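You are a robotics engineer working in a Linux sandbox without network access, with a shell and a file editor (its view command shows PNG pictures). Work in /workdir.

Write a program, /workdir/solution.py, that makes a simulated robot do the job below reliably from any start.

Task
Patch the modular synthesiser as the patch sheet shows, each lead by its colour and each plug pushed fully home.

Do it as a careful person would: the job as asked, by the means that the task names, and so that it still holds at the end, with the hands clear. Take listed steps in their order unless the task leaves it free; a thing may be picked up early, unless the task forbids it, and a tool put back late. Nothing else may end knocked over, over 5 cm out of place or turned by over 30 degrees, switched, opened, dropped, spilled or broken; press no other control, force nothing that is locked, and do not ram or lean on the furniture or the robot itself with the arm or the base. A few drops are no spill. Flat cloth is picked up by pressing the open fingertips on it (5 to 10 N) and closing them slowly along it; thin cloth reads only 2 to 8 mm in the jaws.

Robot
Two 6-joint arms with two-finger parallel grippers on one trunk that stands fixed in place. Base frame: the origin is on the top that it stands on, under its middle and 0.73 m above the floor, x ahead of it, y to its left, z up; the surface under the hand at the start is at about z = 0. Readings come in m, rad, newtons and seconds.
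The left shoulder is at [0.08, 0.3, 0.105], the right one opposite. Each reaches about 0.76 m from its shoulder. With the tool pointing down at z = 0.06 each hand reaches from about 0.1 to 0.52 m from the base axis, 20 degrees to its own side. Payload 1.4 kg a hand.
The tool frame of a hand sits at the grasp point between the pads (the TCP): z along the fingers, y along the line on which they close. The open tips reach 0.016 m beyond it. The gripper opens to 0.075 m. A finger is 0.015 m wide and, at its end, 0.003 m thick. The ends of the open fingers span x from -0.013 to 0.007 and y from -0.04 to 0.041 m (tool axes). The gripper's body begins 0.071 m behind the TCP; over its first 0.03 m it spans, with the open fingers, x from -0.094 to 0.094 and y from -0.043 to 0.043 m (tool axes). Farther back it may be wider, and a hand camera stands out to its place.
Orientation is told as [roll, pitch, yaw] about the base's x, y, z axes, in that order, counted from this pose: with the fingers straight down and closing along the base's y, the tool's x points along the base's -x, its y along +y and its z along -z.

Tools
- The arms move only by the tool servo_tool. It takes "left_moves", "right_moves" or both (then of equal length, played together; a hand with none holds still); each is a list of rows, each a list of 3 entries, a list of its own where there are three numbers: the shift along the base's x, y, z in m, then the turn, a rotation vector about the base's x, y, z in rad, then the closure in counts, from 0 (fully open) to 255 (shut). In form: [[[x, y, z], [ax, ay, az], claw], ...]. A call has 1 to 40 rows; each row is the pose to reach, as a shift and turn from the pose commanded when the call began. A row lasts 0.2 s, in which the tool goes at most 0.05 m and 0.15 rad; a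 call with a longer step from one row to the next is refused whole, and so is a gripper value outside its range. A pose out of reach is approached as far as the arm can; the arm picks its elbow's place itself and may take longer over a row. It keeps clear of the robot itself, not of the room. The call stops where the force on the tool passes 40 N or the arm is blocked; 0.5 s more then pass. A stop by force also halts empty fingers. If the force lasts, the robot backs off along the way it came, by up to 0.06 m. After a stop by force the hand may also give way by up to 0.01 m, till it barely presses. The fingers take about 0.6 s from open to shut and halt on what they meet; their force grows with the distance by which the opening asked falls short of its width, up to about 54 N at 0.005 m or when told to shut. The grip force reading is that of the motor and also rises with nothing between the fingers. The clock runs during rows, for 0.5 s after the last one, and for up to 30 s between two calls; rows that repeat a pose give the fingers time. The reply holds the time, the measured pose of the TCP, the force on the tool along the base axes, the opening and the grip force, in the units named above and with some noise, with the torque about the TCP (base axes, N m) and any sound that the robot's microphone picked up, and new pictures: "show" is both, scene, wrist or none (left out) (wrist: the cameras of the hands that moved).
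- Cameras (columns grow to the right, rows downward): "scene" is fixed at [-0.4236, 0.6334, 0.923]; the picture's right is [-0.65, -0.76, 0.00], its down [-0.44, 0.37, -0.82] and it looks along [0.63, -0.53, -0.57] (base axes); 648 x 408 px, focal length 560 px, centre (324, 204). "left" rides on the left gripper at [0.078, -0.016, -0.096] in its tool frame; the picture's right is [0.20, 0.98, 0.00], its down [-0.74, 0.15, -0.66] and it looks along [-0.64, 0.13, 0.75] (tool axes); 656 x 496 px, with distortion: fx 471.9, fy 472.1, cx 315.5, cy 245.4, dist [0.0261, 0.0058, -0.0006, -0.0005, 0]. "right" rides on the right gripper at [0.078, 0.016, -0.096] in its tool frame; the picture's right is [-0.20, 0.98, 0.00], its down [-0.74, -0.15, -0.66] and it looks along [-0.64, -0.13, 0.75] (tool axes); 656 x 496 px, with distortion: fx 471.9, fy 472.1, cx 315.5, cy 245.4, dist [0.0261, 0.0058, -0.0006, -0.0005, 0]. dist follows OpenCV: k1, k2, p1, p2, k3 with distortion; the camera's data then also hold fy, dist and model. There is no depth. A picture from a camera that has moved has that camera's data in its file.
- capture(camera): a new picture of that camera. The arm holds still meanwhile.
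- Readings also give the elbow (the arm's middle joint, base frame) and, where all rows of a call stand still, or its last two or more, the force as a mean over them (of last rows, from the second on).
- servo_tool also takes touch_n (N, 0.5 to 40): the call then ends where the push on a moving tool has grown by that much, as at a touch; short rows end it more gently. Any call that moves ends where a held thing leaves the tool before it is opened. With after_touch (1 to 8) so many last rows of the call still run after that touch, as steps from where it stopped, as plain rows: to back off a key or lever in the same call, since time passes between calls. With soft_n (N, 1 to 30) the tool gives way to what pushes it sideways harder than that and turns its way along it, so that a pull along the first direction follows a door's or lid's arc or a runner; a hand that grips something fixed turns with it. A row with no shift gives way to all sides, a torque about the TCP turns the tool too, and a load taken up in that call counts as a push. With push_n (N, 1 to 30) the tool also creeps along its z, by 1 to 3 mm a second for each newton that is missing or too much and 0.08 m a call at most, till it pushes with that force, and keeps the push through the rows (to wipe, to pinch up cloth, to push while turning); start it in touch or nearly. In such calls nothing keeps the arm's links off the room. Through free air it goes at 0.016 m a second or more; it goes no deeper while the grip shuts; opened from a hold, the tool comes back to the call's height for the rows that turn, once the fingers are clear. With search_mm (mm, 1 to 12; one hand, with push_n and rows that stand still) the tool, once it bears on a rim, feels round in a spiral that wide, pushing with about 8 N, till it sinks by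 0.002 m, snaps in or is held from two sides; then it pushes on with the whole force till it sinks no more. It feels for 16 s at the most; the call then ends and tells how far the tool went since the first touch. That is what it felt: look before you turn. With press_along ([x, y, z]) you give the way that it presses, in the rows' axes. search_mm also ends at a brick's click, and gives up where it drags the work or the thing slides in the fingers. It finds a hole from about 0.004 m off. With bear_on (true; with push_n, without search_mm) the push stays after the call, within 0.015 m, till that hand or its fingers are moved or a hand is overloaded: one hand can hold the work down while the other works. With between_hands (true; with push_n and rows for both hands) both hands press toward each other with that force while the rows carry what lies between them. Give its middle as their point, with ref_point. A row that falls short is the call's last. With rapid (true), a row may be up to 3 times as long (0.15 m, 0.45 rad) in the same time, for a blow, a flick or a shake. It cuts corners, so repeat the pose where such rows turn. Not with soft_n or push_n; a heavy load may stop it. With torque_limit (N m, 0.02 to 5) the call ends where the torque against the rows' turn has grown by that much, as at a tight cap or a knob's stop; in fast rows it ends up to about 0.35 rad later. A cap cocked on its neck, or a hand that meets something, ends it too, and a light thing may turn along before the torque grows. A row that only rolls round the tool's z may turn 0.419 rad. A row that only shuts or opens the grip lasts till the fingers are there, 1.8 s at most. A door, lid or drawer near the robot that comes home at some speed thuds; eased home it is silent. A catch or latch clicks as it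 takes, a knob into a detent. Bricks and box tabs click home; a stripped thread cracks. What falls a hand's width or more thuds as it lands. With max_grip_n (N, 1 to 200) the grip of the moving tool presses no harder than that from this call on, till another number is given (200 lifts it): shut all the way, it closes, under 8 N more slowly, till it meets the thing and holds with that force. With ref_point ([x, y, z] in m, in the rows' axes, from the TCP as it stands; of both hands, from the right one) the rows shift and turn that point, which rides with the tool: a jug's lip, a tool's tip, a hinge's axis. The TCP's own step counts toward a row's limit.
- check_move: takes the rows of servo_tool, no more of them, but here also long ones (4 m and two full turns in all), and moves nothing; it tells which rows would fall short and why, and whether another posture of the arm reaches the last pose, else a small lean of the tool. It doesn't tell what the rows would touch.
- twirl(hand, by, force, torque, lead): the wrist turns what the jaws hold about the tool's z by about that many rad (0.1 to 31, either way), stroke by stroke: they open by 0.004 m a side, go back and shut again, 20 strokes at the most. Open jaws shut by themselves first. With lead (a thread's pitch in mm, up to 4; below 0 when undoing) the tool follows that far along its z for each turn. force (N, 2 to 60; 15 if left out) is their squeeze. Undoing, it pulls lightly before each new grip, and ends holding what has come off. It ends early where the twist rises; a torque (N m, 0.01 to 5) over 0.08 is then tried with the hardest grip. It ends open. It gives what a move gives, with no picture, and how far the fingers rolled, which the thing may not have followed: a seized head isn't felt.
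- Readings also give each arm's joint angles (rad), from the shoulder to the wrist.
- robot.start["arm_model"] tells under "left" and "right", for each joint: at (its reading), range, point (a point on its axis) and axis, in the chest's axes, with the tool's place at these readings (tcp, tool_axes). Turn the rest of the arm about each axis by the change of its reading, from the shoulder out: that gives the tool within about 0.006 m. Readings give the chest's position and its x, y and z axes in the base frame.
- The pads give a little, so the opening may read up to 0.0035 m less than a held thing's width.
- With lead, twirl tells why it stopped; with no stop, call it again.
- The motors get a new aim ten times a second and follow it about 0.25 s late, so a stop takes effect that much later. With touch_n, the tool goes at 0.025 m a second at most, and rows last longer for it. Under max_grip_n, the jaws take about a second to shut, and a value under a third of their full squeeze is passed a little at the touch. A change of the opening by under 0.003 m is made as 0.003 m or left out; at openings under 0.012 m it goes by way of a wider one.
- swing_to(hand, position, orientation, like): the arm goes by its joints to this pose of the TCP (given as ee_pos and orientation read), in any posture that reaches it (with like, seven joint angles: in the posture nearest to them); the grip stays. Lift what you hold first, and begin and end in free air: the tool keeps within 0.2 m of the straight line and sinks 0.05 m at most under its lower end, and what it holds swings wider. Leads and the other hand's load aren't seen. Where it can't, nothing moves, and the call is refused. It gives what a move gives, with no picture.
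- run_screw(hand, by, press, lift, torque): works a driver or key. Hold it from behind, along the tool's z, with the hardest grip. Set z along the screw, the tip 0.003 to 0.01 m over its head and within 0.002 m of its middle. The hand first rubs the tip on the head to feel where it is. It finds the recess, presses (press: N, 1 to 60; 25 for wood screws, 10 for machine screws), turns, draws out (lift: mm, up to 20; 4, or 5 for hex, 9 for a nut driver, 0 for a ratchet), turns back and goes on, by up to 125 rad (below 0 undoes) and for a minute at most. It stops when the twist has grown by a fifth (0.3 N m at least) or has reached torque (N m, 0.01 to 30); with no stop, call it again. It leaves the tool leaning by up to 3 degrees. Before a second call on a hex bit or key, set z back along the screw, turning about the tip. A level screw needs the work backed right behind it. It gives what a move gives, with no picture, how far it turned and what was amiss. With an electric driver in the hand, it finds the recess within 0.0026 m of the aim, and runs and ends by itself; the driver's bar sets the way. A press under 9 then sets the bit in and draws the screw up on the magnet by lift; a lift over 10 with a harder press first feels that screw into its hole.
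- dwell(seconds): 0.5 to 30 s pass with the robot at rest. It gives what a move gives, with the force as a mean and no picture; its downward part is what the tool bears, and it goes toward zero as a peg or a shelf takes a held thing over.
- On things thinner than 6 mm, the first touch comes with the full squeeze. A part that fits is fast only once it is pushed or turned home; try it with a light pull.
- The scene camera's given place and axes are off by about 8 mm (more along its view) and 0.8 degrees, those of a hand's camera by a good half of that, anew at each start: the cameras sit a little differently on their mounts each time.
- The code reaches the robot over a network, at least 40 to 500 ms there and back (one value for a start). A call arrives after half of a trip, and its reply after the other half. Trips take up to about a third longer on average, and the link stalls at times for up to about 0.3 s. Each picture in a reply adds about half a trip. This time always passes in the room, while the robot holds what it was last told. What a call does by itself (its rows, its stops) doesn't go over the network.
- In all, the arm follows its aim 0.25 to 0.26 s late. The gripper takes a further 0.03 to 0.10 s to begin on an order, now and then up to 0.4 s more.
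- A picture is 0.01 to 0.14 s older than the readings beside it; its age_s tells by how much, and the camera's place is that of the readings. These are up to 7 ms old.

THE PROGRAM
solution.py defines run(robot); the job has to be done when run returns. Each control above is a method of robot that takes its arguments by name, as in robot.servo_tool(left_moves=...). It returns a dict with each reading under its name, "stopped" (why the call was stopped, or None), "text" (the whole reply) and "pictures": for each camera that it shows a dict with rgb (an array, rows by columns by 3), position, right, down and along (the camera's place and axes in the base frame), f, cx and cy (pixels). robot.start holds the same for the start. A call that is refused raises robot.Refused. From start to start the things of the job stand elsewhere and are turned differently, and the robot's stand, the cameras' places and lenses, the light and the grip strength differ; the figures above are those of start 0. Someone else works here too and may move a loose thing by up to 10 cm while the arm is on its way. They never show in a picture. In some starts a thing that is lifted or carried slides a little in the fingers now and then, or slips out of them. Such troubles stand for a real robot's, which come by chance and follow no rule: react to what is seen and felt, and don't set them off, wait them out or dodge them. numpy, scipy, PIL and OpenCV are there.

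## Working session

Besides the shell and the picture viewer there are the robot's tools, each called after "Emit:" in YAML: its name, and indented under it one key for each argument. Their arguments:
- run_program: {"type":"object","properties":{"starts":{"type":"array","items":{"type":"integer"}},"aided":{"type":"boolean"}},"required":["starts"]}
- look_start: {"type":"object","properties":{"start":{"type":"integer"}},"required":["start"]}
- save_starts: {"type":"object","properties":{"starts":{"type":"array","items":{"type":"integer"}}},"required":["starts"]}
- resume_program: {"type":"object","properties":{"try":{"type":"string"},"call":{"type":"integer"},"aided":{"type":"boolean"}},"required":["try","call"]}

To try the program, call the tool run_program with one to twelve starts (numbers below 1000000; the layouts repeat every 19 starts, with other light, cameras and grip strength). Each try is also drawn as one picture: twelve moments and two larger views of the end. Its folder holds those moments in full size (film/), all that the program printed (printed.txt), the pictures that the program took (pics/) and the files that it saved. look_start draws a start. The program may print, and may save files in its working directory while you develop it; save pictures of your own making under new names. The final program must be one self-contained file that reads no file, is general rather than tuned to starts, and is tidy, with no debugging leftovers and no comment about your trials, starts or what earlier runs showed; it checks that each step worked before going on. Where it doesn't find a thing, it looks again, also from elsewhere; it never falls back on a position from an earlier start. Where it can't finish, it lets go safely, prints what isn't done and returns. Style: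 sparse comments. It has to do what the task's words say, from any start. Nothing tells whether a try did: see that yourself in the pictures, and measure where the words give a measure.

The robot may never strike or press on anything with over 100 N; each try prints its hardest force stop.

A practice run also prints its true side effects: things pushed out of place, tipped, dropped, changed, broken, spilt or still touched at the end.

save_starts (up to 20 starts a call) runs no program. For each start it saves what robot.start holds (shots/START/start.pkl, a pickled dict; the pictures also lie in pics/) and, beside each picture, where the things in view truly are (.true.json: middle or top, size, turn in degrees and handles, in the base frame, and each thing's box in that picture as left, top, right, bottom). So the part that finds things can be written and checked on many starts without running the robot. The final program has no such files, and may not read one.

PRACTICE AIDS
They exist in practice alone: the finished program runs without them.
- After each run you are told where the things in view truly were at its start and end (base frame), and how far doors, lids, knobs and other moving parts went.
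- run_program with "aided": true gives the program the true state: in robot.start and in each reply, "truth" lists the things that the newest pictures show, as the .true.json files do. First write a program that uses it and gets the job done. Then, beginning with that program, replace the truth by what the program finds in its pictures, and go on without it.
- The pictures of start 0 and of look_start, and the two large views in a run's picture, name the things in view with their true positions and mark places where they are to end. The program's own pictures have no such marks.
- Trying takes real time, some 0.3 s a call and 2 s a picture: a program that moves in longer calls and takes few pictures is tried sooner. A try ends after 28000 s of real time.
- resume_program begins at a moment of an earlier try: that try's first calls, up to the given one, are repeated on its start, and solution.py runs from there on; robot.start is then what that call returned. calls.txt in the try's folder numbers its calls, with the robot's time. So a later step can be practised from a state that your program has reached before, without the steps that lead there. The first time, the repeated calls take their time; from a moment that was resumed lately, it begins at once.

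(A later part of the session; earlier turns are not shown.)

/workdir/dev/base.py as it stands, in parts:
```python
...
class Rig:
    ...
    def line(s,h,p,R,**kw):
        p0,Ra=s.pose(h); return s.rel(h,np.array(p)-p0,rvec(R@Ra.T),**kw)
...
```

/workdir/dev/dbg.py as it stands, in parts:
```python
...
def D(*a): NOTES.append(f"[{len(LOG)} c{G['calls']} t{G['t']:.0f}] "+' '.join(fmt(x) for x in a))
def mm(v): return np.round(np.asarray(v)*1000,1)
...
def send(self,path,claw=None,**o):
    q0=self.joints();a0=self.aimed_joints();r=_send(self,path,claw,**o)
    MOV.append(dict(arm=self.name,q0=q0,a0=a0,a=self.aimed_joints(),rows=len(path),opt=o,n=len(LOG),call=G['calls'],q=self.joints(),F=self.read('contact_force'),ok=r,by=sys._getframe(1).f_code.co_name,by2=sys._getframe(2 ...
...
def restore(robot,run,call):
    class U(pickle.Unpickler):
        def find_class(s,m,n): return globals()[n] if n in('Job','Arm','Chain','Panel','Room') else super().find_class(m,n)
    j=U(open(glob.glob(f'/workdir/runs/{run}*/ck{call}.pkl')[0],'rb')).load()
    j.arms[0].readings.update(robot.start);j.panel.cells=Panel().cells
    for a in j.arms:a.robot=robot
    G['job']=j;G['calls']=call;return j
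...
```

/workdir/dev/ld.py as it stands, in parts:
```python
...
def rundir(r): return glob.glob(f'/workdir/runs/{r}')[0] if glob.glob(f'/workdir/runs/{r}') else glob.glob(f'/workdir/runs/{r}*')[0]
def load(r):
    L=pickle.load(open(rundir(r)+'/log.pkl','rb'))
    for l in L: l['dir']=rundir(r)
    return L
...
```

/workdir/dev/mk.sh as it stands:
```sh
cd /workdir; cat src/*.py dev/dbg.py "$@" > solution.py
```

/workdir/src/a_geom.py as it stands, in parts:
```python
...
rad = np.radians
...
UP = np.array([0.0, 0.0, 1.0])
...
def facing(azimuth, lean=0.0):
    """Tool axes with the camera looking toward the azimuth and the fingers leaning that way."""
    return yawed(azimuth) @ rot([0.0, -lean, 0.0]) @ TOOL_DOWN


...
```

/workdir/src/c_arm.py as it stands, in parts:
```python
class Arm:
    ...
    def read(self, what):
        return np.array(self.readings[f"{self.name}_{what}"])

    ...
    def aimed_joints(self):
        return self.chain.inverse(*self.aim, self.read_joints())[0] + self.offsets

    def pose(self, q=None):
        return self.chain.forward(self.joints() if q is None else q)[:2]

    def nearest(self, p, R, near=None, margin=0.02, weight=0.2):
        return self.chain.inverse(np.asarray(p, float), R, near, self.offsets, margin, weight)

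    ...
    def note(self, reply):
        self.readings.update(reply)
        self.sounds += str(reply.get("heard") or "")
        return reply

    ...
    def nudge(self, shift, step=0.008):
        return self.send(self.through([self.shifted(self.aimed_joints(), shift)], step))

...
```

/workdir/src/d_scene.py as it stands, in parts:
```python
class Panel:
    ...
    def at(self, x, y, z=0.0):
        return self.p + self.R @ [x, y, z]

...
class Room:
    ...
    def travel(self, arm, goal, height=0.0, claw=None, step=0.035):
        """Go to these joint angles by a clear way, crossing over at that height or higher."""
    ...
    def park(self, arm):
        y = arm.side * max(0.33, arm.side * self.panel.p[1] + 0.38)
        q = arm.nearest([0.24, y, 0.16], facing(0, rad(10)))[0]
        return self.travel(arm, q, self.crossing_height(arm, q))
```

Emit:
run_program:
  starts: [9,1,8]
  aided: true

```text
start 9: the program ran to its end; ended at 121 s after 89 calls; force stops 0; side effects: none; picture: runs/015_start9/film.png
truly, at the start (base frame, m): red patch lead middle [0.552, 0.393, 0.003]; red patch plug middle [0.518, 0.302, 0.006], turned 159.0 degrees; red patch plug middle [0.557, 0.287, 0.006], turned 159.0 degrees; yellow patch lead middle [0.597, -0.347, 0.003]; yellow patch plug middle [0.603, -0.245, 0.006], turned 165.0 degrees; yellow patch plug middle [0.644, -0.256, 0.006], turned 165.0 degrees; blue patch lead middle [0.524, -0.392, 0.003]; blue patch plug middle [0.502, -0.292, 0.006], turned -179.0 degrees; blue patch plug middle [0.544, -0.292, 0.006], turned -179.0 degrees; green patch lead middle [0.424, 0.384, 0.003]; green patch plug middle [0.429, 0.282, 0.006], turned -166.0 degrees; green patch plug middle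 [0.469, 0.292, 0.006], turned -166.0 degrees; orange patch lead middle [0.418, -0.353, 0.003]; orange patch plug middle [0.426, -0.251, 0.006], turned 164.0 degrees; orange patch plug middle [0.466, -0.262, 0.006], turned 164.0 degrees; purple patch lead middle [0.6, 0.46, 0.003]
truly, at the end (base frame, m): red patch lead middle [0.552, 0.393, 0.003]; red patch plug middle [0.518, 0.302, 0.006], turned 159.0 degrees; red patch plug middle [0.557, 0.287, 0.006], turned 159.0 degrees; yellow patch lead middle [0.597, -0.347, 0.003]; yellow patch plug middle [0.603, -0.245, 0.006], turned 165.0 degrees; yellow patch plug middle [0.644, -0.256, 0.006], turned 165.0 degrees; blue patch lead middle [0.524, -0.392, 0.003]; blue patch plug middle [0.502, -0.292, 0.006], turned -179.0 degrees; blue patch plug middle [0.544, -0.292, 0.006], turned -179.0 degrees; green patch lead middle [0.424, 0.384, 0.003]; green patch plug middle [0.429, 0.282, 0.006], turned -166.0 degrees; green patch plug middle [0.469, 0.292, 0.006], turned -166.0 degrees; orange patch lead middle [0.418, -0.353, 0.003]; orange patch plug middle [0.426, -0.251, 0.006], turned 164.0 degrees; orange patch plug middle [0.466, -0.262, 0.006], turned 164.0 degrees; purple patch lead middle [0.6, 0.46, 0.003]
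True True

start 1: the program ran to its end; ended at 124 s after 89 calls; force stops 0; side effects: none; picture: runs/015_start1/film.png
truly, at the start (base frame, m): red patch lead middle [0.497, 0.434, 0.003]; red patch plug middle [0.48, 0.333, 0.006], turned -178.0 degrees; red patch plug middle [0.522, 0.334, 0.006], turned -178.0 degrees; yellow patch lead middle [0.597, -0.288, 0.003]; blue patch lead middle [0.523, -0.294, 0.003]; blue patch plug middle [0.479, -0.201, 0.006], turned -166.0 degrees; blue patch plug middle [0.52, -0.191, 0.006], turned -166.0 degrees; green patch lead middle [0.362, 0.477, 0.003]; green patch plug middle [0.377, 0.376, 0.006], turned -160.0 degrees; green patch plug middle [0.416, 0.39, 0.006], turned -160.0 degrees; orange patch lead middle [0.428, -0.337, 0.003]; orange patch plug middle [0.385, -0.244, 0.006], turned -167.0 degrees; orange patch plug middle [0.426, -0.235, 0.006], turned -167.0 degrees; purple patch lead middle [0.596, 0.453, 0.003]; purple patch plug middle [0.557, 0.359, 0.006], turned 169.0 degrees; purple patch plug middle [0.598, 0.351, 0.006], turned 169.0 degrees
truly, at the end (base frame, m): red patch lead middle [0.497, 0.434, 0.003]; yellow patch lead middle [0.597, -0.288, 0.003]; yellow patch plug middle [0.566, -0.191, 0.006], turned -174.0 degrees; yellow patch plug middle [0.608, -0.187, 0.006], turned -174.0 degrees; blue patch lead middle [0.523, -0.294, 0.003]; blue patch plug middle [0.479, -0.201, 0.006], turned -166.0 degrees; blue patch plug middle [0.52, -0.191, 0.006], turned -166.0 degrees; green patch lead middle [0.362, 0.477, 0.003]; green patch plug middle [0.377, 0.376, 0.006], turned -160.0 degrees; orange patch lead middle [0.428, -0.337, 0.003]; orange patch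 plug middle [0.385, -0.244, 0.006], turned -167.0 degrees; orange patch plug middle [0.426, -0.235, 0.006], turned -167.0 degrees; purple patch lead middle [0.596, 0.453, 0.003]; purple patch plug middle [0.557, 0.359, 0.006], turned 169.0 degrees; cooler swing button middle [0.327, -0.569, 0.03], slid to -0.0 (shut 0.0, open 0.001); seventh cooler louvre middle [0.251, -0.542, -0.159], turned to 0.0 degrees (shut 0.0, open 35.0)
truly, parts that move: cooler swing button slides from 0 (shut) to 1 (open) mm: -0 at the start, -0 to -0 on the way, -0 at the end; seventh cooler louvre turns from 0 (shut) to 35 (open) degrees: 0 at the start, 0 to 0 on the way, 0 at the end
True True

start 8: the program ran to its end; ended at 117 s after 89 calls; force stops 0; side effects: none; picture: runs/015_start8/film.png
truly, at the start (base frame, m): red patch lead middle [0.584, 0.445, 0.005]; red patch plug middle [0.565, 0.344, 0.006], turned 179.0 degrees; red patch plug middle [0.608, 0.345, 0.006], turned -177.0 degrees; yellow patch lead middle [0.703, -0.379, 0.003]; yellow patch plug middle [0.665, -0.283, 0.006], turned -170.0 degrees; yellow patch plug middle [0.707, -0.276, 0.006], turned -170.0 degrees; blue patch lead middle [0.587, -0.363, 0.003]; blue patch plug middle [0.583, -0.261, 0.006], turned 171.0 degrees; blue patch plug middle [0.625, -0.267, 0.006], turned 171.0 degrees; green patch lead middle [0.548, 0.423, 0.003]; green patch plug middle [0.483, 0.343, 0.006], turned 153.0 degrees; green patch plug middle [0.521, 0.324, 0.006], turned 152.0 degrees; orange patch lead middle [0.473, -0.345, 0.003]; orange patch plug middle [0.489, -0.244, 0.006], turned 159.0 degrees; orange patch plug middle [0.528, -0.258, 0.006], turned 159.0 degrees; purple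 patch lead middle [0.66, 0.441, 0.003]
truly, at the end (base frame, m): red patch lead middle [0.584, 0.445, 0.005]; red patch plug middle [0.565, 0.344, 0.006], turned 179.0 degrees; red patch plug middle [0.608, 0.345, 0.006], turned -177.0 degrees; yellow patch lead middle [0.703, -0.379, 0.003]; yellow patch plug middle [0.665, -0.283, 0.006], turned -170.0 degrees; yellow patch plug middle [0.707, -0.276, 0.006], turned -170.0 degrees; blue patch lead middle [0.587, -0.363, 0.003]; blue patch plug middle [0.583, -0.261, 0.006], turned 171.0 degrees; blue patch plug middle [0.625, -0.267, 0.006], turned 171.0 degrees; green patch lead middle [0.548, 0.423, 0.003]; green patch plug middle [0.483, 0.343, 0.006], turned 153.0 degrees; green patch plug middle [0.521, 0.324, 0.006], turned 152.0 degrees; orange patch lead middle [0.473, -0.345, 0.003]; orange patch plug middle [0.489, -0.244, 0.006], turned 159.0 degrees; orange patch plug middle [0.528, -0.258, 0.006], turned 159.0 degrees; purple patch lead middle [0.66, 0.441, 0.003]
True True
```

```bash
cd /workdir; grep -hv "sight" runs/015_start*/notes.txt | cut -c1-220; cat > dev/t16.py <<'E'
exec(open('/workdir/dev/ld.py').read())
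for r in ('015_start9','015_start1','015_start8'):
  M=pickle.load(open(rundir(r)+'/mov.pkl','rb'))
  for arm in('left','right'):
    m=[x for x in M if x['arm']==arm and x['by']=='main']
    dq=np.degrees([x['q']-x['q0'] for x in m]);lag=np.degrees([x['a']-x['q'] for x in m])
    print(r,arm,' | '.join(f"{lag[dq[:,j]>0.15,j].mean():.2f}±{lag[dq[:,j]>0.15,j].std():.2f} {lag[dq[:,j]<-0.15,j].mean():.2f}±{lag[dq[:,j]<-0.15,j].std():.2f}" for j in range(6)))
for j in (1,3,5):
  o=np.argsort(dq[:,j]);print(np.c_[dq[o,j],lag[o,j]].T.round(2))
E
python3 dev/t16.py
```

```text
[9 c18 t22] eye True [ 83.  -12.7 -97. ] [1.0127 0.9849 1.0027]
[14 c29 t42] eye True [ 82.9  13.9 -97.6] [1.016  0.9963 0.988 ]
[14 c30 t46] panel [233.2 110.2  52. ] 3.4 [-2.7 -0.5  1.2  4.8  0.1 -1.1] [ 1.7  1.5 -0.5  1.   0.6  0.8]
[15 c32 t49] sheet ({'red': [0, 5], 'yellow': [3, 7], 'purple': [4, 11], 'green': [6, 14], 'blue': [8, 10], 'orange': [12, 13]}, array([275.5, -30.9, 105.6]), np.float64(5.2))
[16 c34 t51] sheet ({'red': [0, 5], 'yellow': [3, 7], 'purple': [4, 11], 'green': [6, 14], 'blue': [8, 10], 'orange': [12, 13]}, array([274.8, -30.1, 105.9]), np.float64(5.0))
[16 c35 t56] CHECKPOINT 35 
[9 c18 t21] eye True [ 73.6 -15.3 -93.6] [0.93   1.0067 1.0721]
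[14 c29 t39] eye True [  81.8   13.  -104.6] [0.9626 0.9884 1.0526]
[14 c30 t43] panel [351.9  41.3  52. ] -4.6 [-2.  -0.2  1.   2.9  1.3  1.6] [ 0.2  0.8 -1.4  1.2 -1.9 -2.2]
[15 c32 t47] sheet ({'red': [0, 5], 'yellow': [3, 7], 'purple': [4, 11], 'green': [6, 14], 'blue': [8, 10], 'orange': [12, 13]}, array([268.5,  20.9, 105.1]), np.float64(0.7))
[16 c34 t49] sheet ({'red': [0, 5], 'yellow': [3, 7], 'purple': [4, 11], 'green': [6, 14], 'blue': [8, 10], 'orange': [12, 13]}, array([269.3,  21.6, 107.5]), np.float64(0.4))
[16 c35 t53] CHECKPOINT 35 
[9 c18 t22] eye True [ 73.9 -13.8 -86.2] [0.9696 0.9859 1.0474]
[14 c29 t41] eye True [ 78.9  15.6 -94.3] [1.0035 0.9811 1.0159]
[14 c30 t45] panel [298.5  25.5  52. ] 2.4 [ 0.9  0.2  0.2  2.4  1.7 -0.3] [ 0.6  0.6  0.8  2.5  2.2 -2.3]
[15 c32 t49] sheet ({'red': [0, 5], 'yellow': [3, 7], 'purple': [4, 11], 'green': [6, 14], 'blue': [8, 10], 'orange': [12, 13]}, array([236.9, -26.8, 108.1]), np.float64(0.6))
[16 c34 t51] sheet ({'red': [0, 5], 'yellow': [3, 7], 'purple': [4, 11], 'green': [6, 14], 'blue': [8, 10], 'orange': [12, 13]}, array([238.6, -25.8, 109.7]), np.float64(0.5))
[16 c35 t55] CHECKPOINT 35 
015_start9 left 0.22±0.16 -0.20±0.15 | 0.46±0.18 -0.64±0.21 | 0.13±0.30 -0.45±0.23 | 0.19±0.21 -0.24±0.24 | 0.38±0.17 -0.25±0.14 | 0.42±0.23 -0.18±0.24
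015_start9 right 0.30±0.11 -0.29±0.09 | 0.58±0.35 -0.63±0.30 | 0.17±0.46 -0.25±0.57 | 0.34±0.39 -0.23±0.31 | 0.44±0.12 -0.22±0.14 | 0.28±0.14 -0.24±0.17
015_start1 left 0.08±0.21 -0.26±0.19 | 0.26±0.22 -0.11±0.27 | 0.13±0.36 -0.47±0.18 | 0.04±0.22 -0.28±0.17 | 0.35±0.22 -0.17±0.30 | 0.13±0.20 -0.34±0.28
015_start1 right 0.11±0.10 -0.29±0.07 | 0.15±0.70 -0.51±0.68 | -0.54±1.19 -0.02±1.41 | 0.18±0.87 -0.04±0.77 | 0.35±0.14 -0.25±0.22 | 0.30±0.11 -0.33±0.15
015_start8 left 0.18±0.08 -0.16±0.21 | 0.51±0.21 -0.52±0.24 | 0.22±0.09 -0.48±0.20 | 0.23±0.19 -0.18±0.19 | 0.30±0.17 -0.27±0.14 | 0.21±0.20 -0.16±0.14
015_start8 right 0.27±0.08 -0.31±0.07 | 0.48±0.63 -0.60±0.39 | 0.19±0.40 -0.34±0.38 | 0.27±0.34 -0.23±0.18 | 0.32±0.13 -0.22±0.14 | 0.30±0.12 -0.28±0.11
[[-0.48 -0.39 -0.27 -0.19 -0.15 -0.12 -0.12 -0.1  -0.08 -0.08 -0.06 -0.02  0.    0.    0.01  0.03  0.05  0.07  0.12  0.14  0.17  0.21  0.28  0.53  0.57]
 [-1.05 -0.52 -0.95  0.06 -0.54 -0.33 -0.3   0.48  0.21  0.27 -0.84 -0.66  0.16 -0.24  0.11 -0.35  0.33  0.91  0.07  0.09 -0.61  1.3   0.43  0.45  0.83]]
[[-3.15 -2.5  -2.15 -1.52 -1.1  -0.88 -0.74 -0.67 -0.67 -0.59 -0.51 -0.46 -0.23 -0.09  0.11  0.13  0.32  0.36  0.44  1.17  1.97  2.53  2.72  3.37  3.82]
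 [-0.29 -0.31 -0.03 -0.35 -0.3   0.08 -0.36 -0.15 -0.46 -0.34 -0.47 -0.08  0.04  0.68  0.34 -0.11  0.15  0.57  0.83 -0.04 -0.12  0.39 -0.22  0.63  0.19]]
[[-2.76 -2.54 -2.03 -1.55 -1.31 -1.25 -1.23 -1.22 -1.18 -0.98 -0.81 -0.39 -0.01  0.05  0.25  0.94  0.94  1.12  1.29  1.35  1.69  2.17  2.2   2.68  4.18]
 [-0.23 -0.19 -0.47 -0.35 -0.27 -0.41 -0.29 -0.38 -0.19 -0.06 -0.26 -0.29 -0.2  -0.16  0.06  0.33  0.34  0.21  0.15  0.28  0.42  0.38  0.4   0.29  0.47]]
```

```bash
cd /workdir; cat > dev/t16.py <<'E'
exec(open('/workdir/dev/ld.py').read())
import matplotlib
E
python3 -c "import matplotlib" 2>&1 | tail -1
cat > dev/plot.py <<'E'
import numpy as np,cv2
def plot(series,w=260,h=200,xr=None,yr=None,lines=False,title=''):
    im=np.full((h,w,3),255,np.uint8);X=np.concatenate([s[0] for s in series]);Y=np.concatenate([s[1] for s in series])
    xr=xr or (X.min(),X.max());yr=yr or (Y.min(),Y.max())
    P=lambda x,y:(int(8+(x-xr[0])/(xr[1]-xr[0]+1e-12)*(w-16)),int(h-8-(y-yr[0])/(yr[1]-yr[0]+1e-12)*(h-16)))
    cv2.line(im,P(xr[0],0),P(xr[1],0),(200,200,200));cv2.line(im,P(0,yr[0]),P(0,yr[1]),(200,200,200))
    for (x,y),c in zip(series,[(0,0,220),(220,0,0),(0,150,0),(0,0,0),(200,0,200),(0,160,200)]*9):
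        pts=[P(a,b) for a,b in zip(x,y)]
        for p in pts: cv2.circle(im,p,2,c,-1)
        if lines: cv2.polylines(im,[np.array(pts)],False,c)
    cv2.putText(im,f'{title} x{xr[0]:.3g}..{xr[1]:.3g} y{yr[0]:.3g}..{yr[1]:.3g}',(2,h-3),0,0.35,(0,0,0));return im
E
cat > dev/t16.py <<'E'
exec(open('/workdir/dev/ld.py').read())
from plot import plot
rows=[]
for r,arm in (('015_start9','left'),('015_start9','right'),('015_start1','right'),('015_start8','left')):
    M=pickle.load(open(rundir(r)+'/mov.pkl','rb'))
    m=[x for x in M if x['arm']==arm and x['by']=='main']
    q=np.degrees([x['q'] for x in m]);a=np.degrees([x['a'] for x in m]);print(a.mean(0));q-=a.mean(0);a-=a.mean(0);t=np.arange(len(q))
    rows.append(np.hstack([plot([(t,a[:,j]),(t,q[:,j])],lines=True,title=str(j)) for j in range(6)]))
cv2.imwrite('pics/z.png',np.vstack(rows))
E
python3 dev/t16.py
```

```text
ModuleNotFoundError: No module named 'matplotlib'
[ 50.5695  11.7193  96.7907  71.9232 118.4677  90.5837]
[ 63.3898  32.2243  69.4665  57.5984 108.7978  39.6966]
[ 74.7954  53.9881  31.585   77.7901 112.5519  51.1947]
[ 41.4722  17.0387  90.1209  68.4715 118.1268  80.3002]
```

View /workdir/pics/z.png

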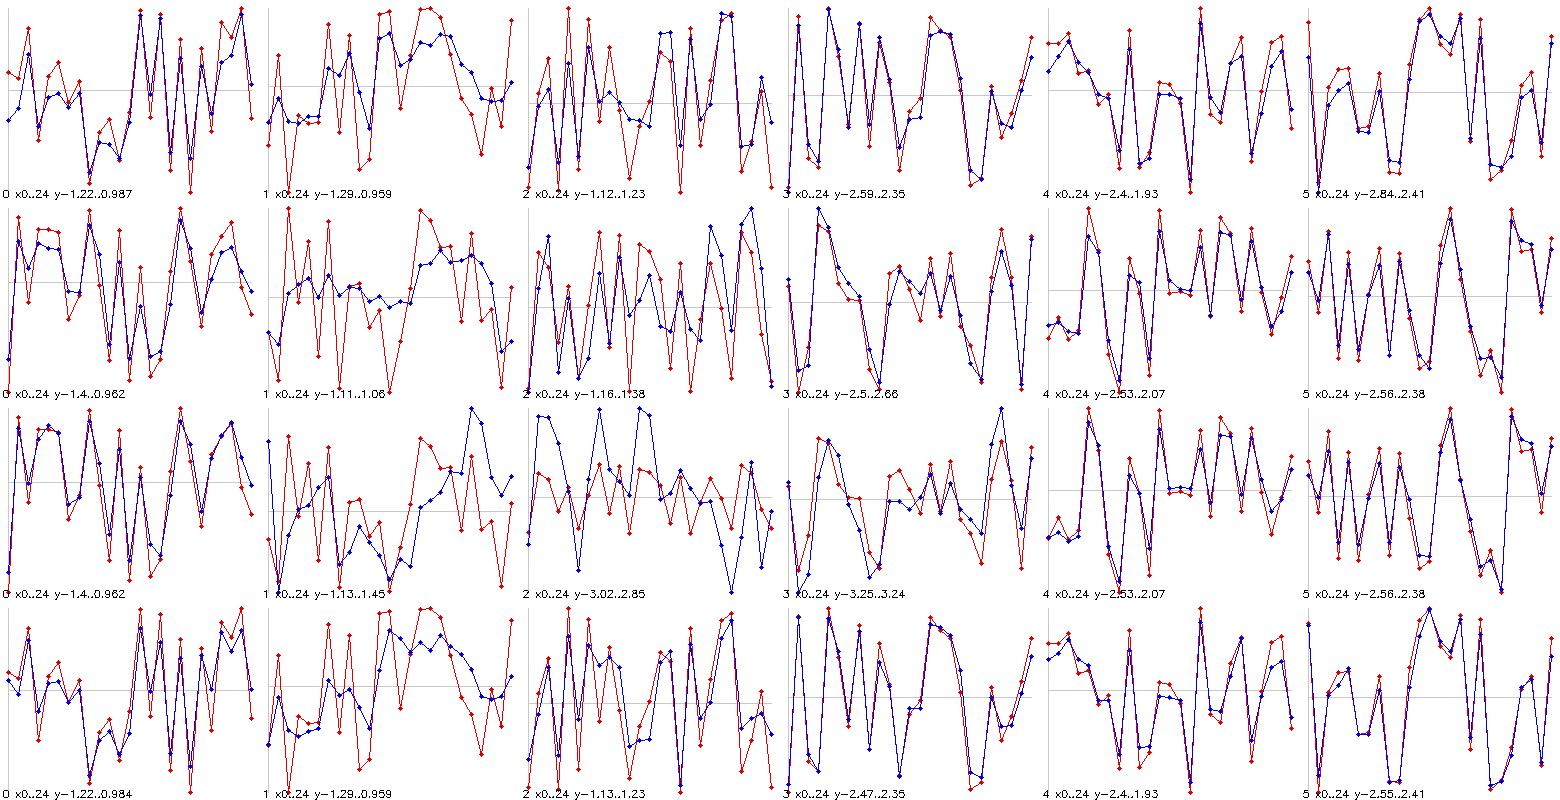

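```bash
cd /workdir; cat > dev/x2.py <<'E'
def main(robot):
    j=restore(robot,'015_start9',35)
    rng=np.random.default_rng(0)
    for a,(y,az) in zip(j.arms,((0.05,40),(0.08,20))):
        R=facing(rad(az),rad(28));P=j.panel.at(0,y,0.07)
        q=a.nearest(P,R)[0]
        j.room.travel(a,q,0.12)
        e=lambda:mm(a.pose()[0]-P)
        D('arrive',e())
        for k in range(3): a.note(robot.dwell(seconds=2));D('dwell',e())
        P=P-0.02*UP;a.nudge(-0.02*UP,0.005);D('down',e())
        for k in range(3): a.send([a.aimed_joints()]*8);D('hold',e())
        for d in((3,0,0),(-4,3,0),(0,0,-6),(0,0,-6),(0,0,8)):
            P=P+np.array(d)/1000;D('target',d)
            for k in range(4):
                a.nudge(P-a.pose()[0],0.004);D('  nudge',e(),mm(a.pose(a.aimed_joints())[0]-P))
        j.room.park(a)
E
sh dev/mk.sh dev/x2.py
```

```text
(no output)
```

Emit:
resume_program:
  try: "015_start9"
  call: 35
  aided: true

```text
start 9: the program ran to its end; ended at 150 s after 58 calls; force stops 0; side effects: none; picture: runs/016_start9/film.png
truly, at the start (base frame, m): red patch lead middle [0.552, 0.393, 0.003]; red patch plug middle [0.518, 0.302, 0.006], turned 159.0 degrees; red patch plug middle [0.557, 0.287, 0.006], turned 159.0 degrees; yellow patch lead middle [0.597, -0.347, 0.003]; yellow patch plug middle [0.603, -0.245, 0.006], turned 165.0 degrees; yellow patch plug middle [0.644, -0.256, 0.006], turned 165.0 degrees; blue patch lead middle [0.524, -0.392, 0.003]; blue patch plug middle [0.502, -0.292, 0.006], turned -179.0 degrees; blue patch plug middle [0.544, -0.292, 0.006], turned -179.0 degrees; green patch lead middle [0.424, 0.384, 0.003]; green patch plug middle [0.429, 0.282, 0.006], turned -166.0 degrees; green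 patch plug middle [0.469, 0.292, 0.006], turned -166.0 degrees; orange patch lead middle [0.418, -0.353, 0.003]; orange patch plug middle [0.426, -0.251, 0.006], turned 164.0 degrees; orange patch plug middle [0.466, -0.262, 0.006], turned 164.0 degrees; purple patch lead middle [0.6, 0.46, 0.003]
truly, at the end (base frame, m): red patch lead middle [0.552, 0.393, 0.003]; red patch plug middle [0.518, 0.302, 0.006], turned 159.0 degrees; red patch plug middle [0.557, 0.287, 0.006], turned 159.0 degrees; yellow patch lead middle [0.597, -0.347, 0.003]; yellow patch plug middle [0.603, -0.245, 0.006], turned 165.0 degrees; yellow patch plug middle [0.644, -0.256, 0.006], turned 165.0 degrees; blue patch lead middle [0.524, -0.392, 0.003]; blue patch plug middle [0.502, -0.292, 0.006], turned -179.0 degrees; blue patch plug middle [0.544, -0.292, 0.006], turned -179.0 degrees; green patch lead middle [0.424, 0.384, 0.003]; green patch plug middle [0.429, 0.282, 0.006], turned -166.0 degrees; green patch plug middle [0.469, 0.292, 0.006], turned -166.0 degrees; orange patch lead middle [0.418, -0.353, 0.003]; orange patch plug middle [0.426, -0.251, 0.006], turned 164.0 degrees; orange patch plug middle [0.466, -0.262, 0.006], turned 164.0 degrees; purple patch lead middle [0.6, 0.46, 0.003]
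```

```bash
cd /workdir; cat runs/016*/notes.txt | cut -d']' -f2- | pr -2 -t -w 130
```

```text
 arrive [-0.   1.4  1.3]					  arrive [-2.1 -1.9  0.6]
 dwell [0.3 0.8 1.2]						  dwell [-1.9 -0.7  0.8]
 dwell [0.4 0.7 1.3]						  dwell [-1.9 -0.6  0.9]
 dwell [0.5 0.6 1.4]						  dwell [-1.8 -0.5  0.9]
 down [ 0.6 -0.3  3.3]						  down [-1.1  0.3 -0.5]
 hold [ 0.3 -0.1  3. ]						  hold [-1.3  0.3 -0.6]
 hold [ 0.3 -0.1  3. ]						  hold [-1.3  0.3 -0.7]
 hold [0.2 0.  2.9]						  hold [-1.3  0.2 -0.7]
 target (3, 0, 0)						  target (3, 0, 0)
   nudge [-0.6 -1.2  1.2] [-0.2 -0.  -2.9]			    nudge [-1.7 -1.4 -1. ] [ 1.3 -0.2  0.7]
   nudge [ 0.3 -0.8 -0.5] [ 0.4	 1.2 -4. ]			    nudge [0.8 1.8 3.7] [3.1 1.3 1.8]
   nudge [ 0.3 -0.7 -0.6] [ 0.1	 2.  -3.5]			    nudge [0.6 1.9 1.9] [ 2.3 -0.5 -1.9]
   nudge [-0.9	0.4 -1.7] [-0.2	 2.7 -2.9]			    nudge [ 0.3 -0.4 -3.6] [ 1.7 -2.4 -3.9]
 target (-4, 3, 0)						  target (-4, 3, 0)
   nudge [ 0.8	0.1 -3.7] [ 0.7	 2.3 -1.2]			    nudge [ 1.8 -2.6 -3.1] [ 1.5 -2.  -0.2]
   nudge [-0.9	1.6 -2.6] [-0.1	 2.2  2.5]			    nudge [ 0.5 -0.6  2.5] [-0.3  0.6  2.9]
   nudge [-0.8	0.6  0.8] [0.8 0.7 5.1]				    nudge [-0.8	 0.5  2.5] [-0.8  1.2  0.3]
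   nudge [-0.7	0.5  0.8] [1.6 0.  4.3]				    nudge [0.2 1.2 2.7] [-0.1  0.8 -2.2]
 target (0, 0, -6)						  target (0, 0, -6)
   nudge [ 1.5 -2.1  5.4] [ 2.3 -0.4  3.5]			    nudge [ 0.1 -0.2 -2.8] [-0.3 -0.4 -4.9]
   nudge [-0.6	0.9 -2.7] [ 0.7	 1.6 -1.9]			    nudge [-0.6 -0.1 -2.9] [-0.4 -0.2 -2.1]
   nudge [-1.	1.5 -2.6] [1.4 0.7 0.8]				    nudge [-0.2 -0.4 -0.6] [ 0.2 -0.1  0.8]
   nudge [ 0.1 -0.2  0.9] [ 2.4 -0.8  3.4]			    nudge [-0.3	 0.3  0.9] [0.4 0.3 1.5]
 target (0, 0, -6)						  target (0, 0, -6)
   nudge [ 1.1 -1.3  4.2] [ 2.3 -0.5  2.5]			    nudge [0.5 0.7 4.1] [0.7 0.	 0.5]
   nudge [ 0.2 -0.3 -0.1] [ 1.1	 0.8 -1.8]			    nudge [-0.4 -0.7 -0.5] [ 0.2 -0.7 -3.6]
   nudge [ 0.2 -0.2 -0.1] [ 0.9	 1.1 -1.6]			    nudge [-0.6 -0.6 -0.6] [ 0.5 -0.  -3.1]
   nudge [-0.8	0.8 -1.8] [ 0.7	 1.3 -1.5]			    nudge [-0.3 -0.8 -0.6] [ 1.1  0.5 -2.5]
 target (0, 0, 8)						  target (0, 0, 8)
   nudge [-0.5	0.6 -2.2] [1.5 0.5 0.2]				    nudge [0.4 1.4 0.3] [ 1.3  1.3 -1.9]
   nudge [ 0.2 -0.2  0.7] [ 2.	-0.1  2.4]			    nudge [0.9 1.2 0.5] [ 0.9 -0.1 -2.2]
   nudge [0.6 0.1 0.7] [1.8 0.2 1.7]				    nudge [-0.3	 0.  -2. ] [-0.	 -1.4 -2.7]
   nudge [ 0.2 -0.5  0.7] [1.2 0.  1. ]				    nudge [-0.1 -0.3 -2. ] [ 0.2 -1.4 -0.7]
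```

```bash
cd /workdir; cat > dev/x2.py <<'E'
def main(robot):
    j=restore(robot,'015_start9',35)
    a=j.arms[1]
    R=facing(rad(20),rad(28));P=j.panel.at(0,0.08,0.07)
    q=a.nearest(P,R)[0]
    j.room.travel(a,q,0.12)
    e=lambda:mm(a.pose()[0]-P)
    def raw(d,n=1,**o):
        a.note(robot.servo_tool(right_moves=[[[x/1000 for x in d],[0,0,0],255]]*n,**o));a.aim=(a.aim[0]+np.array(d)/1000,a.aim[1])
        D(d,n,e(),a.read('contact_force'))
    D('arrive',e())
    for k in range(6): raw((0,0,0))
    for k in range(8): raw((0,0,0.01))
    for k in range(8): raw((0,0,0.1))
    for k in range(10): raw((0,0,0.4))
    for k in range(10): raw((0,0,0.4),4)
    for k in range(10): raw((0,0,-1))
    for k in range(10): raw((0,0,-1),touch_n=20)
    for k in range(10): raw((0,0,-3))
E
sh dev/mk.sh dev/x2.py
```

```text
(no output)
```

Emit:
resume_program:
  try: "015_start9"
  call: 35

```text
start 9: the program ran to its end; ended at 137 s after 73 calls; force stops 0; side effects: none; picture: runs/017_start9/film.png
truly, at the start (base frame, m): red patch lead middle [0.552, 0.393, 0.003]; red patch plug middle [0.518, 0.302, 0.006], turned 159.0 degrees; red patch plug middle [0.557, 0.287, 0.006], turned 159.0 degrees; yellow patch lead middle [0.597, -0.347, 0.003]; yellow patch plug middle [0.603, -0.245, 0.006], turned 165.0 degrees; yellow patch plug middle [0.644, -0.256, 0.006], turned 165.0 degrees; blue patch lead middle [0.524, -0.392, 0.003]; blue patch plug middle [0.502, -0.292, 0.006], turned -179.0 degrees; blue patch plug middle [0.544, -0.292, 0.006], turned -179.0 degrees; green patch lead middle [0.424, 0.384, 0.003]; green patch plug middle [0.429, 0.282, 0.006], turned -166.0 degrees; green patch plug middle [0.469, 0.292, 0.006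], turned -166.0 degrees; orange patch lead middle [0.418, -0.353, 0.003]; orange patch plug middle [0.426, -0.251, 0.006], turned 164.0 degrees; orange patch plug middle [0.466, -0.262, 0.006], turned 164.0 degrees; purple patch lead middle [0.6, 0.46, 0.003]
truly, at the end (base frame, m): red patch lead middle [0.552, 0.393, 0.003]; red patch plug middle [0.518, 0.302, 0.006], turned 159.0 degrees; red patch plug middle [0.557, 0.287, 0.006], turned 159.0 degrees; green patch lead middle [0.424, 0.384, 0.003]; green patch plug middle [0.429, 0.282, 0.006], turned -166.0 degrees; green patch plug middle [0.469, 0.292, 0.006], turned -166.0 degrees; purple patch lead middle [0.6, 0.46, 0.003]; purple patch plug middle [0.578, 0.36, 0.006], turned 179.0 degrees; purple patch plug middle [0.62, 0.36, 0.006], turned 179.0 degrees; modular synthesiser middle [0.312, 0.029, 0.037], turned -88.0 degrees; brown work board middle [0.312, 0.029, 0.004], turned -88.0 degrees; patch sheet middle [0.554, 0.012, 0.133], turned -90.0 degrees
truly, parts that move: cooler swing button slides from 0 (shut) to 1 (open) mm: -0 at the start, -0 to -0 on the way, -0 at the end
```

```bash
cd /workdir; cat runs/017*/notes.txt | cut -d']' -f2- | pr -2 -t -w 130 | expand | tr -s ' '
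```

```text
 arrive [-0.9 -0.6 0.5] (0, 0, 0.4) 4 [-0.8 0.4 9.3] [-1.9 -3.6 -2.2]
 (0, 0, 0) 1 [-1.4 -0.4 0.2] [-0.1 -0.5 0.9] (0, 0, 0.4) 4 [-0.7 0.4 10. ] [-2.5 -5.2 -3.2]
 (0, 0, 0) 1 [-1.4 -0.4 0.2] [ 0.4 -0.1 0.5] (0, 0, 0.4) 4 [-0.6 0.5 10. ] [-2. -4.6 -2.7]
 (0, 0, 0) 1 [-1.4 -0.4 0.2] [-0.2 0.3 0.7] (0, 0, 0.4) 4 [-0.9 0.6 10.5] [-2. -6.1 -2.4]
 (0, 0, 0) 1 [-1.4 -0.4 0.2] [-0.6 0. -0.5] (0, 0, 0.4) 4 [-0.9 0.6 10.5] [-2.1 -4.9 -4.2]
 (0, 0, 0) 1 [-1.4 -0.4 0.2] [ 0.8 -0.3 0.3] (0, 0, 0.4) 4 [-0.9 0.6 11.5] [-1.7 -5.4 -2.1]
 (0, 0, 0) 1 [-1.4 -0.4 0.2] [ 0.5 -0.3 0. ] (0, 0, -1) 1 [-0.9 0.6 11.5] [-1.6 -2.3 -0.7]
 (0, 0, 0.01) 1 [-1.4 -0.4 0.2] [0. 0.6 0.1] (0, 0, -1) 1 [-0.5 0.5 11. ] [0.4 1.6 2.3]
 (0, 0, 0.01) 1 [-1.4 -0.4 0.1] [ 0.8 0.3 -0.1] (0, 0, -1) 1 [-0.6 0.6 10.8] [ 0.3 -0.5 1.6]
 (0, 0, 0.01) 1 [-1.3 -0.4 0.1] [-0.4 -0.6 -0.4] (0, 0, -1) 1 [-0.6 0.6 9.8] [0.5 1. 1.4]
 (0, 0, 0.01) 1 [-1.3 -0.4 0.1] [-0.2 0.4 0.8] (0, 0, -1) 1 [-1.1 -0.2 6.1] [-0.1 3. 2.6]
 (0, 0, 0.01) 1 [-1.3 -0.4 0.1] [-0.3 -0.1 0.6] (0, 0, -1) 1 [-1.3 -0.1 5.4] [1.2 2. 2.4]
 (0, 0, 0.01) 1 [-1.3 -0.4 0.1] [ 0.3 0.3 -0.3] (0, 0, -1) 1 [-1.4 0.3 4.6] [1.4 2.5 3.6]
 (0, 0, 0.01) 1 [-1.3 -0.4 0.1] [0.2 0.3 1.1] (0, 0, -1) 1 [-1.4 -0.7 2.2] [1.1 2.7 1.4]
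 (0, 0, 0.01) 1 [-1.3 -0.4 0.1] [ 0.4 -1.1 0.4] (0, 0, -1) 1 [-1.5 -0.5 0.4] [1.5 2.4 1.8]
 (0, 0, 0.1) 1 [-1.3 -0.4 0.1] [ 0.3 -0.5 0.4] (0, 0, -1) 1 [-1.4 -0.4 0. ] [2.2 3.6 3.1]
 (0, 0, 0.1) 1 [-1.3 -0.4 0.1] [-0.4 0.4 0.8] (0, 0, -1) 1 [-1.6 0.4 -1.2] [3.4 5.4 3. ]
 (0, 0, 0.1) 1 [-1.4 -0.4 0.1] [ 0. -1.6 -0.8] (0, 0, -1) 1 [-1.2 -0.3 -2. ] [1.4 3. 0.9]
 (0, 0, 0.1) 1 [-1.4 -0.3 0.1] [-0.3 -0.6 0.3] (0, 0, -1) 1 [-1.1 -0.1 -3.8] [0.5 2.9 1.9]
 (0, 0, 0.1) 1 [-1.4 -0.2 0.1] [-1. -1.8 -0.9] (0, 0, -1) 1 [-1.2 0.2 -5.7] [2.2 3.2 0.9]
 (0, 0, 0.1) 1 [-1.3 -0.2 0.1] [-0.8 -0.3 0. ] (0, 0, -1) 1 [-1.2 0.2 -5.8] [0.9 3.4 1.6]
 (0, 0, 0.1) 1 [-1.4 -0.4 0.1] [-1.5 -2.9 -1.2] (0, 0, -1) 1 [-1.2 0.2 -6.8] [1.7 2.5 1.8]
 (0, 0, 0.1) 1 [-0.8 -0.4 0.4] [-1.5 -3.7 -2.1] (0, 0, -1) 1 [-1.2 -0.8 -9.8] [2.2 3.2 1.3]
 (0, 0, 0.4) 1 [-0.8 -0.3 0.5] [-2. -3.1 -2.3] (0, 0, -1) 1 [ -1.4 -0.6 -11.1] [ 0.3 -0.2 0.1]
 (0, 0, 0.4) 1 [-0.9 -0.2 0.6] [-1.1 -3.5 -1.3] (0, 0, -1) 1 [ -0.5 -0.3 -11.1] [1.5 3.2 1.7]
 (0, 0, 0.4) 1 [-1.1 0.3 2.2] [-3.8 -6.8 -3.4] (0, 0, -1) 1 [ -0.9 0.1 -11.8] [0.8 3. 1.7]
 (0, 0, 0.4) 1 [-1. 0.3 2.3] [-1.4 -3.7 -1.6] (0, 0, -3) 1 [ -0.9 0.3 -14.3] [0.9 3.3 2.1]
 (0, 0, 0.4) 1 [-0.8 -0.1 2.5] [-0.1 -1.1 -1.4] (0, 0, -3) 1 [ -1. -0.5 -18.8] [1.2 2.7 2.7]
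 (0, 0, 0.4) 1 [-0.9 0.2 2.6] [-1.3 -4.4 -2.8] (0, 0, -3) 1 [ -1.3 -0.8 -23.2] [2.9 6.3 1.4]
 (0, 0, 0.4) 1 [-0.7 0.1 2.8] [-0.1 -2.5 -1.9] (0, 0, -3) 1 [ -1.6 -0.9 -26.2] [2.3 4.2 0.4]
 (0, 0, 0.4) 1 [-0.6 0.1 2.8] [-0.7 -2.7 -1.3] (0, 0, -3) 1 [ -1.7 -0.6 -29.7] [2.6 4.4 1.7]
 (0, 0, 0.4) 1 [-0.3 -0.6 5.5] [-3.2 -8.2 -5.6] (0, 0, -3) 1 [ -1.2 -0.4 -32.4] [2.1 3.4 1.1]
 (0, 0, 0.4) 1 [-1.1 -0.2 6.8] [-3. -4.8 -2.2] (0, 0, -3) 1 [ -1.4 -1.4 -36. ] [2.2 5. 0.8]
 (0, 0, 0.4) 4 [-1.1 -0.1 6.8] [-1.1 -4.1 -2.4] (0, 0, -3) 1 [ -1.5 -0. -37.7] [2.8 4.8 1.2]
 (0, 0, 0.4) 4 [-1. -0.2 7.6] [-1.7 -4.8 -2.1] (0, 0, -3) 1 [ -1.8 -0.8 -41.6] [2.1 4.5 2.1]
 (0, 0, 0.4) 4 [-1. -0.1 7.6] [-2.7 -4.8 -2.2] (0, 0, -3) 1 [ -1.1 -0.6 -43.6] [1.8 5.1 1.3]
 (0, 0, 0.4) 4 [-0.8 0.3 9.2] [-1.4 -2.9 -2.1]
```

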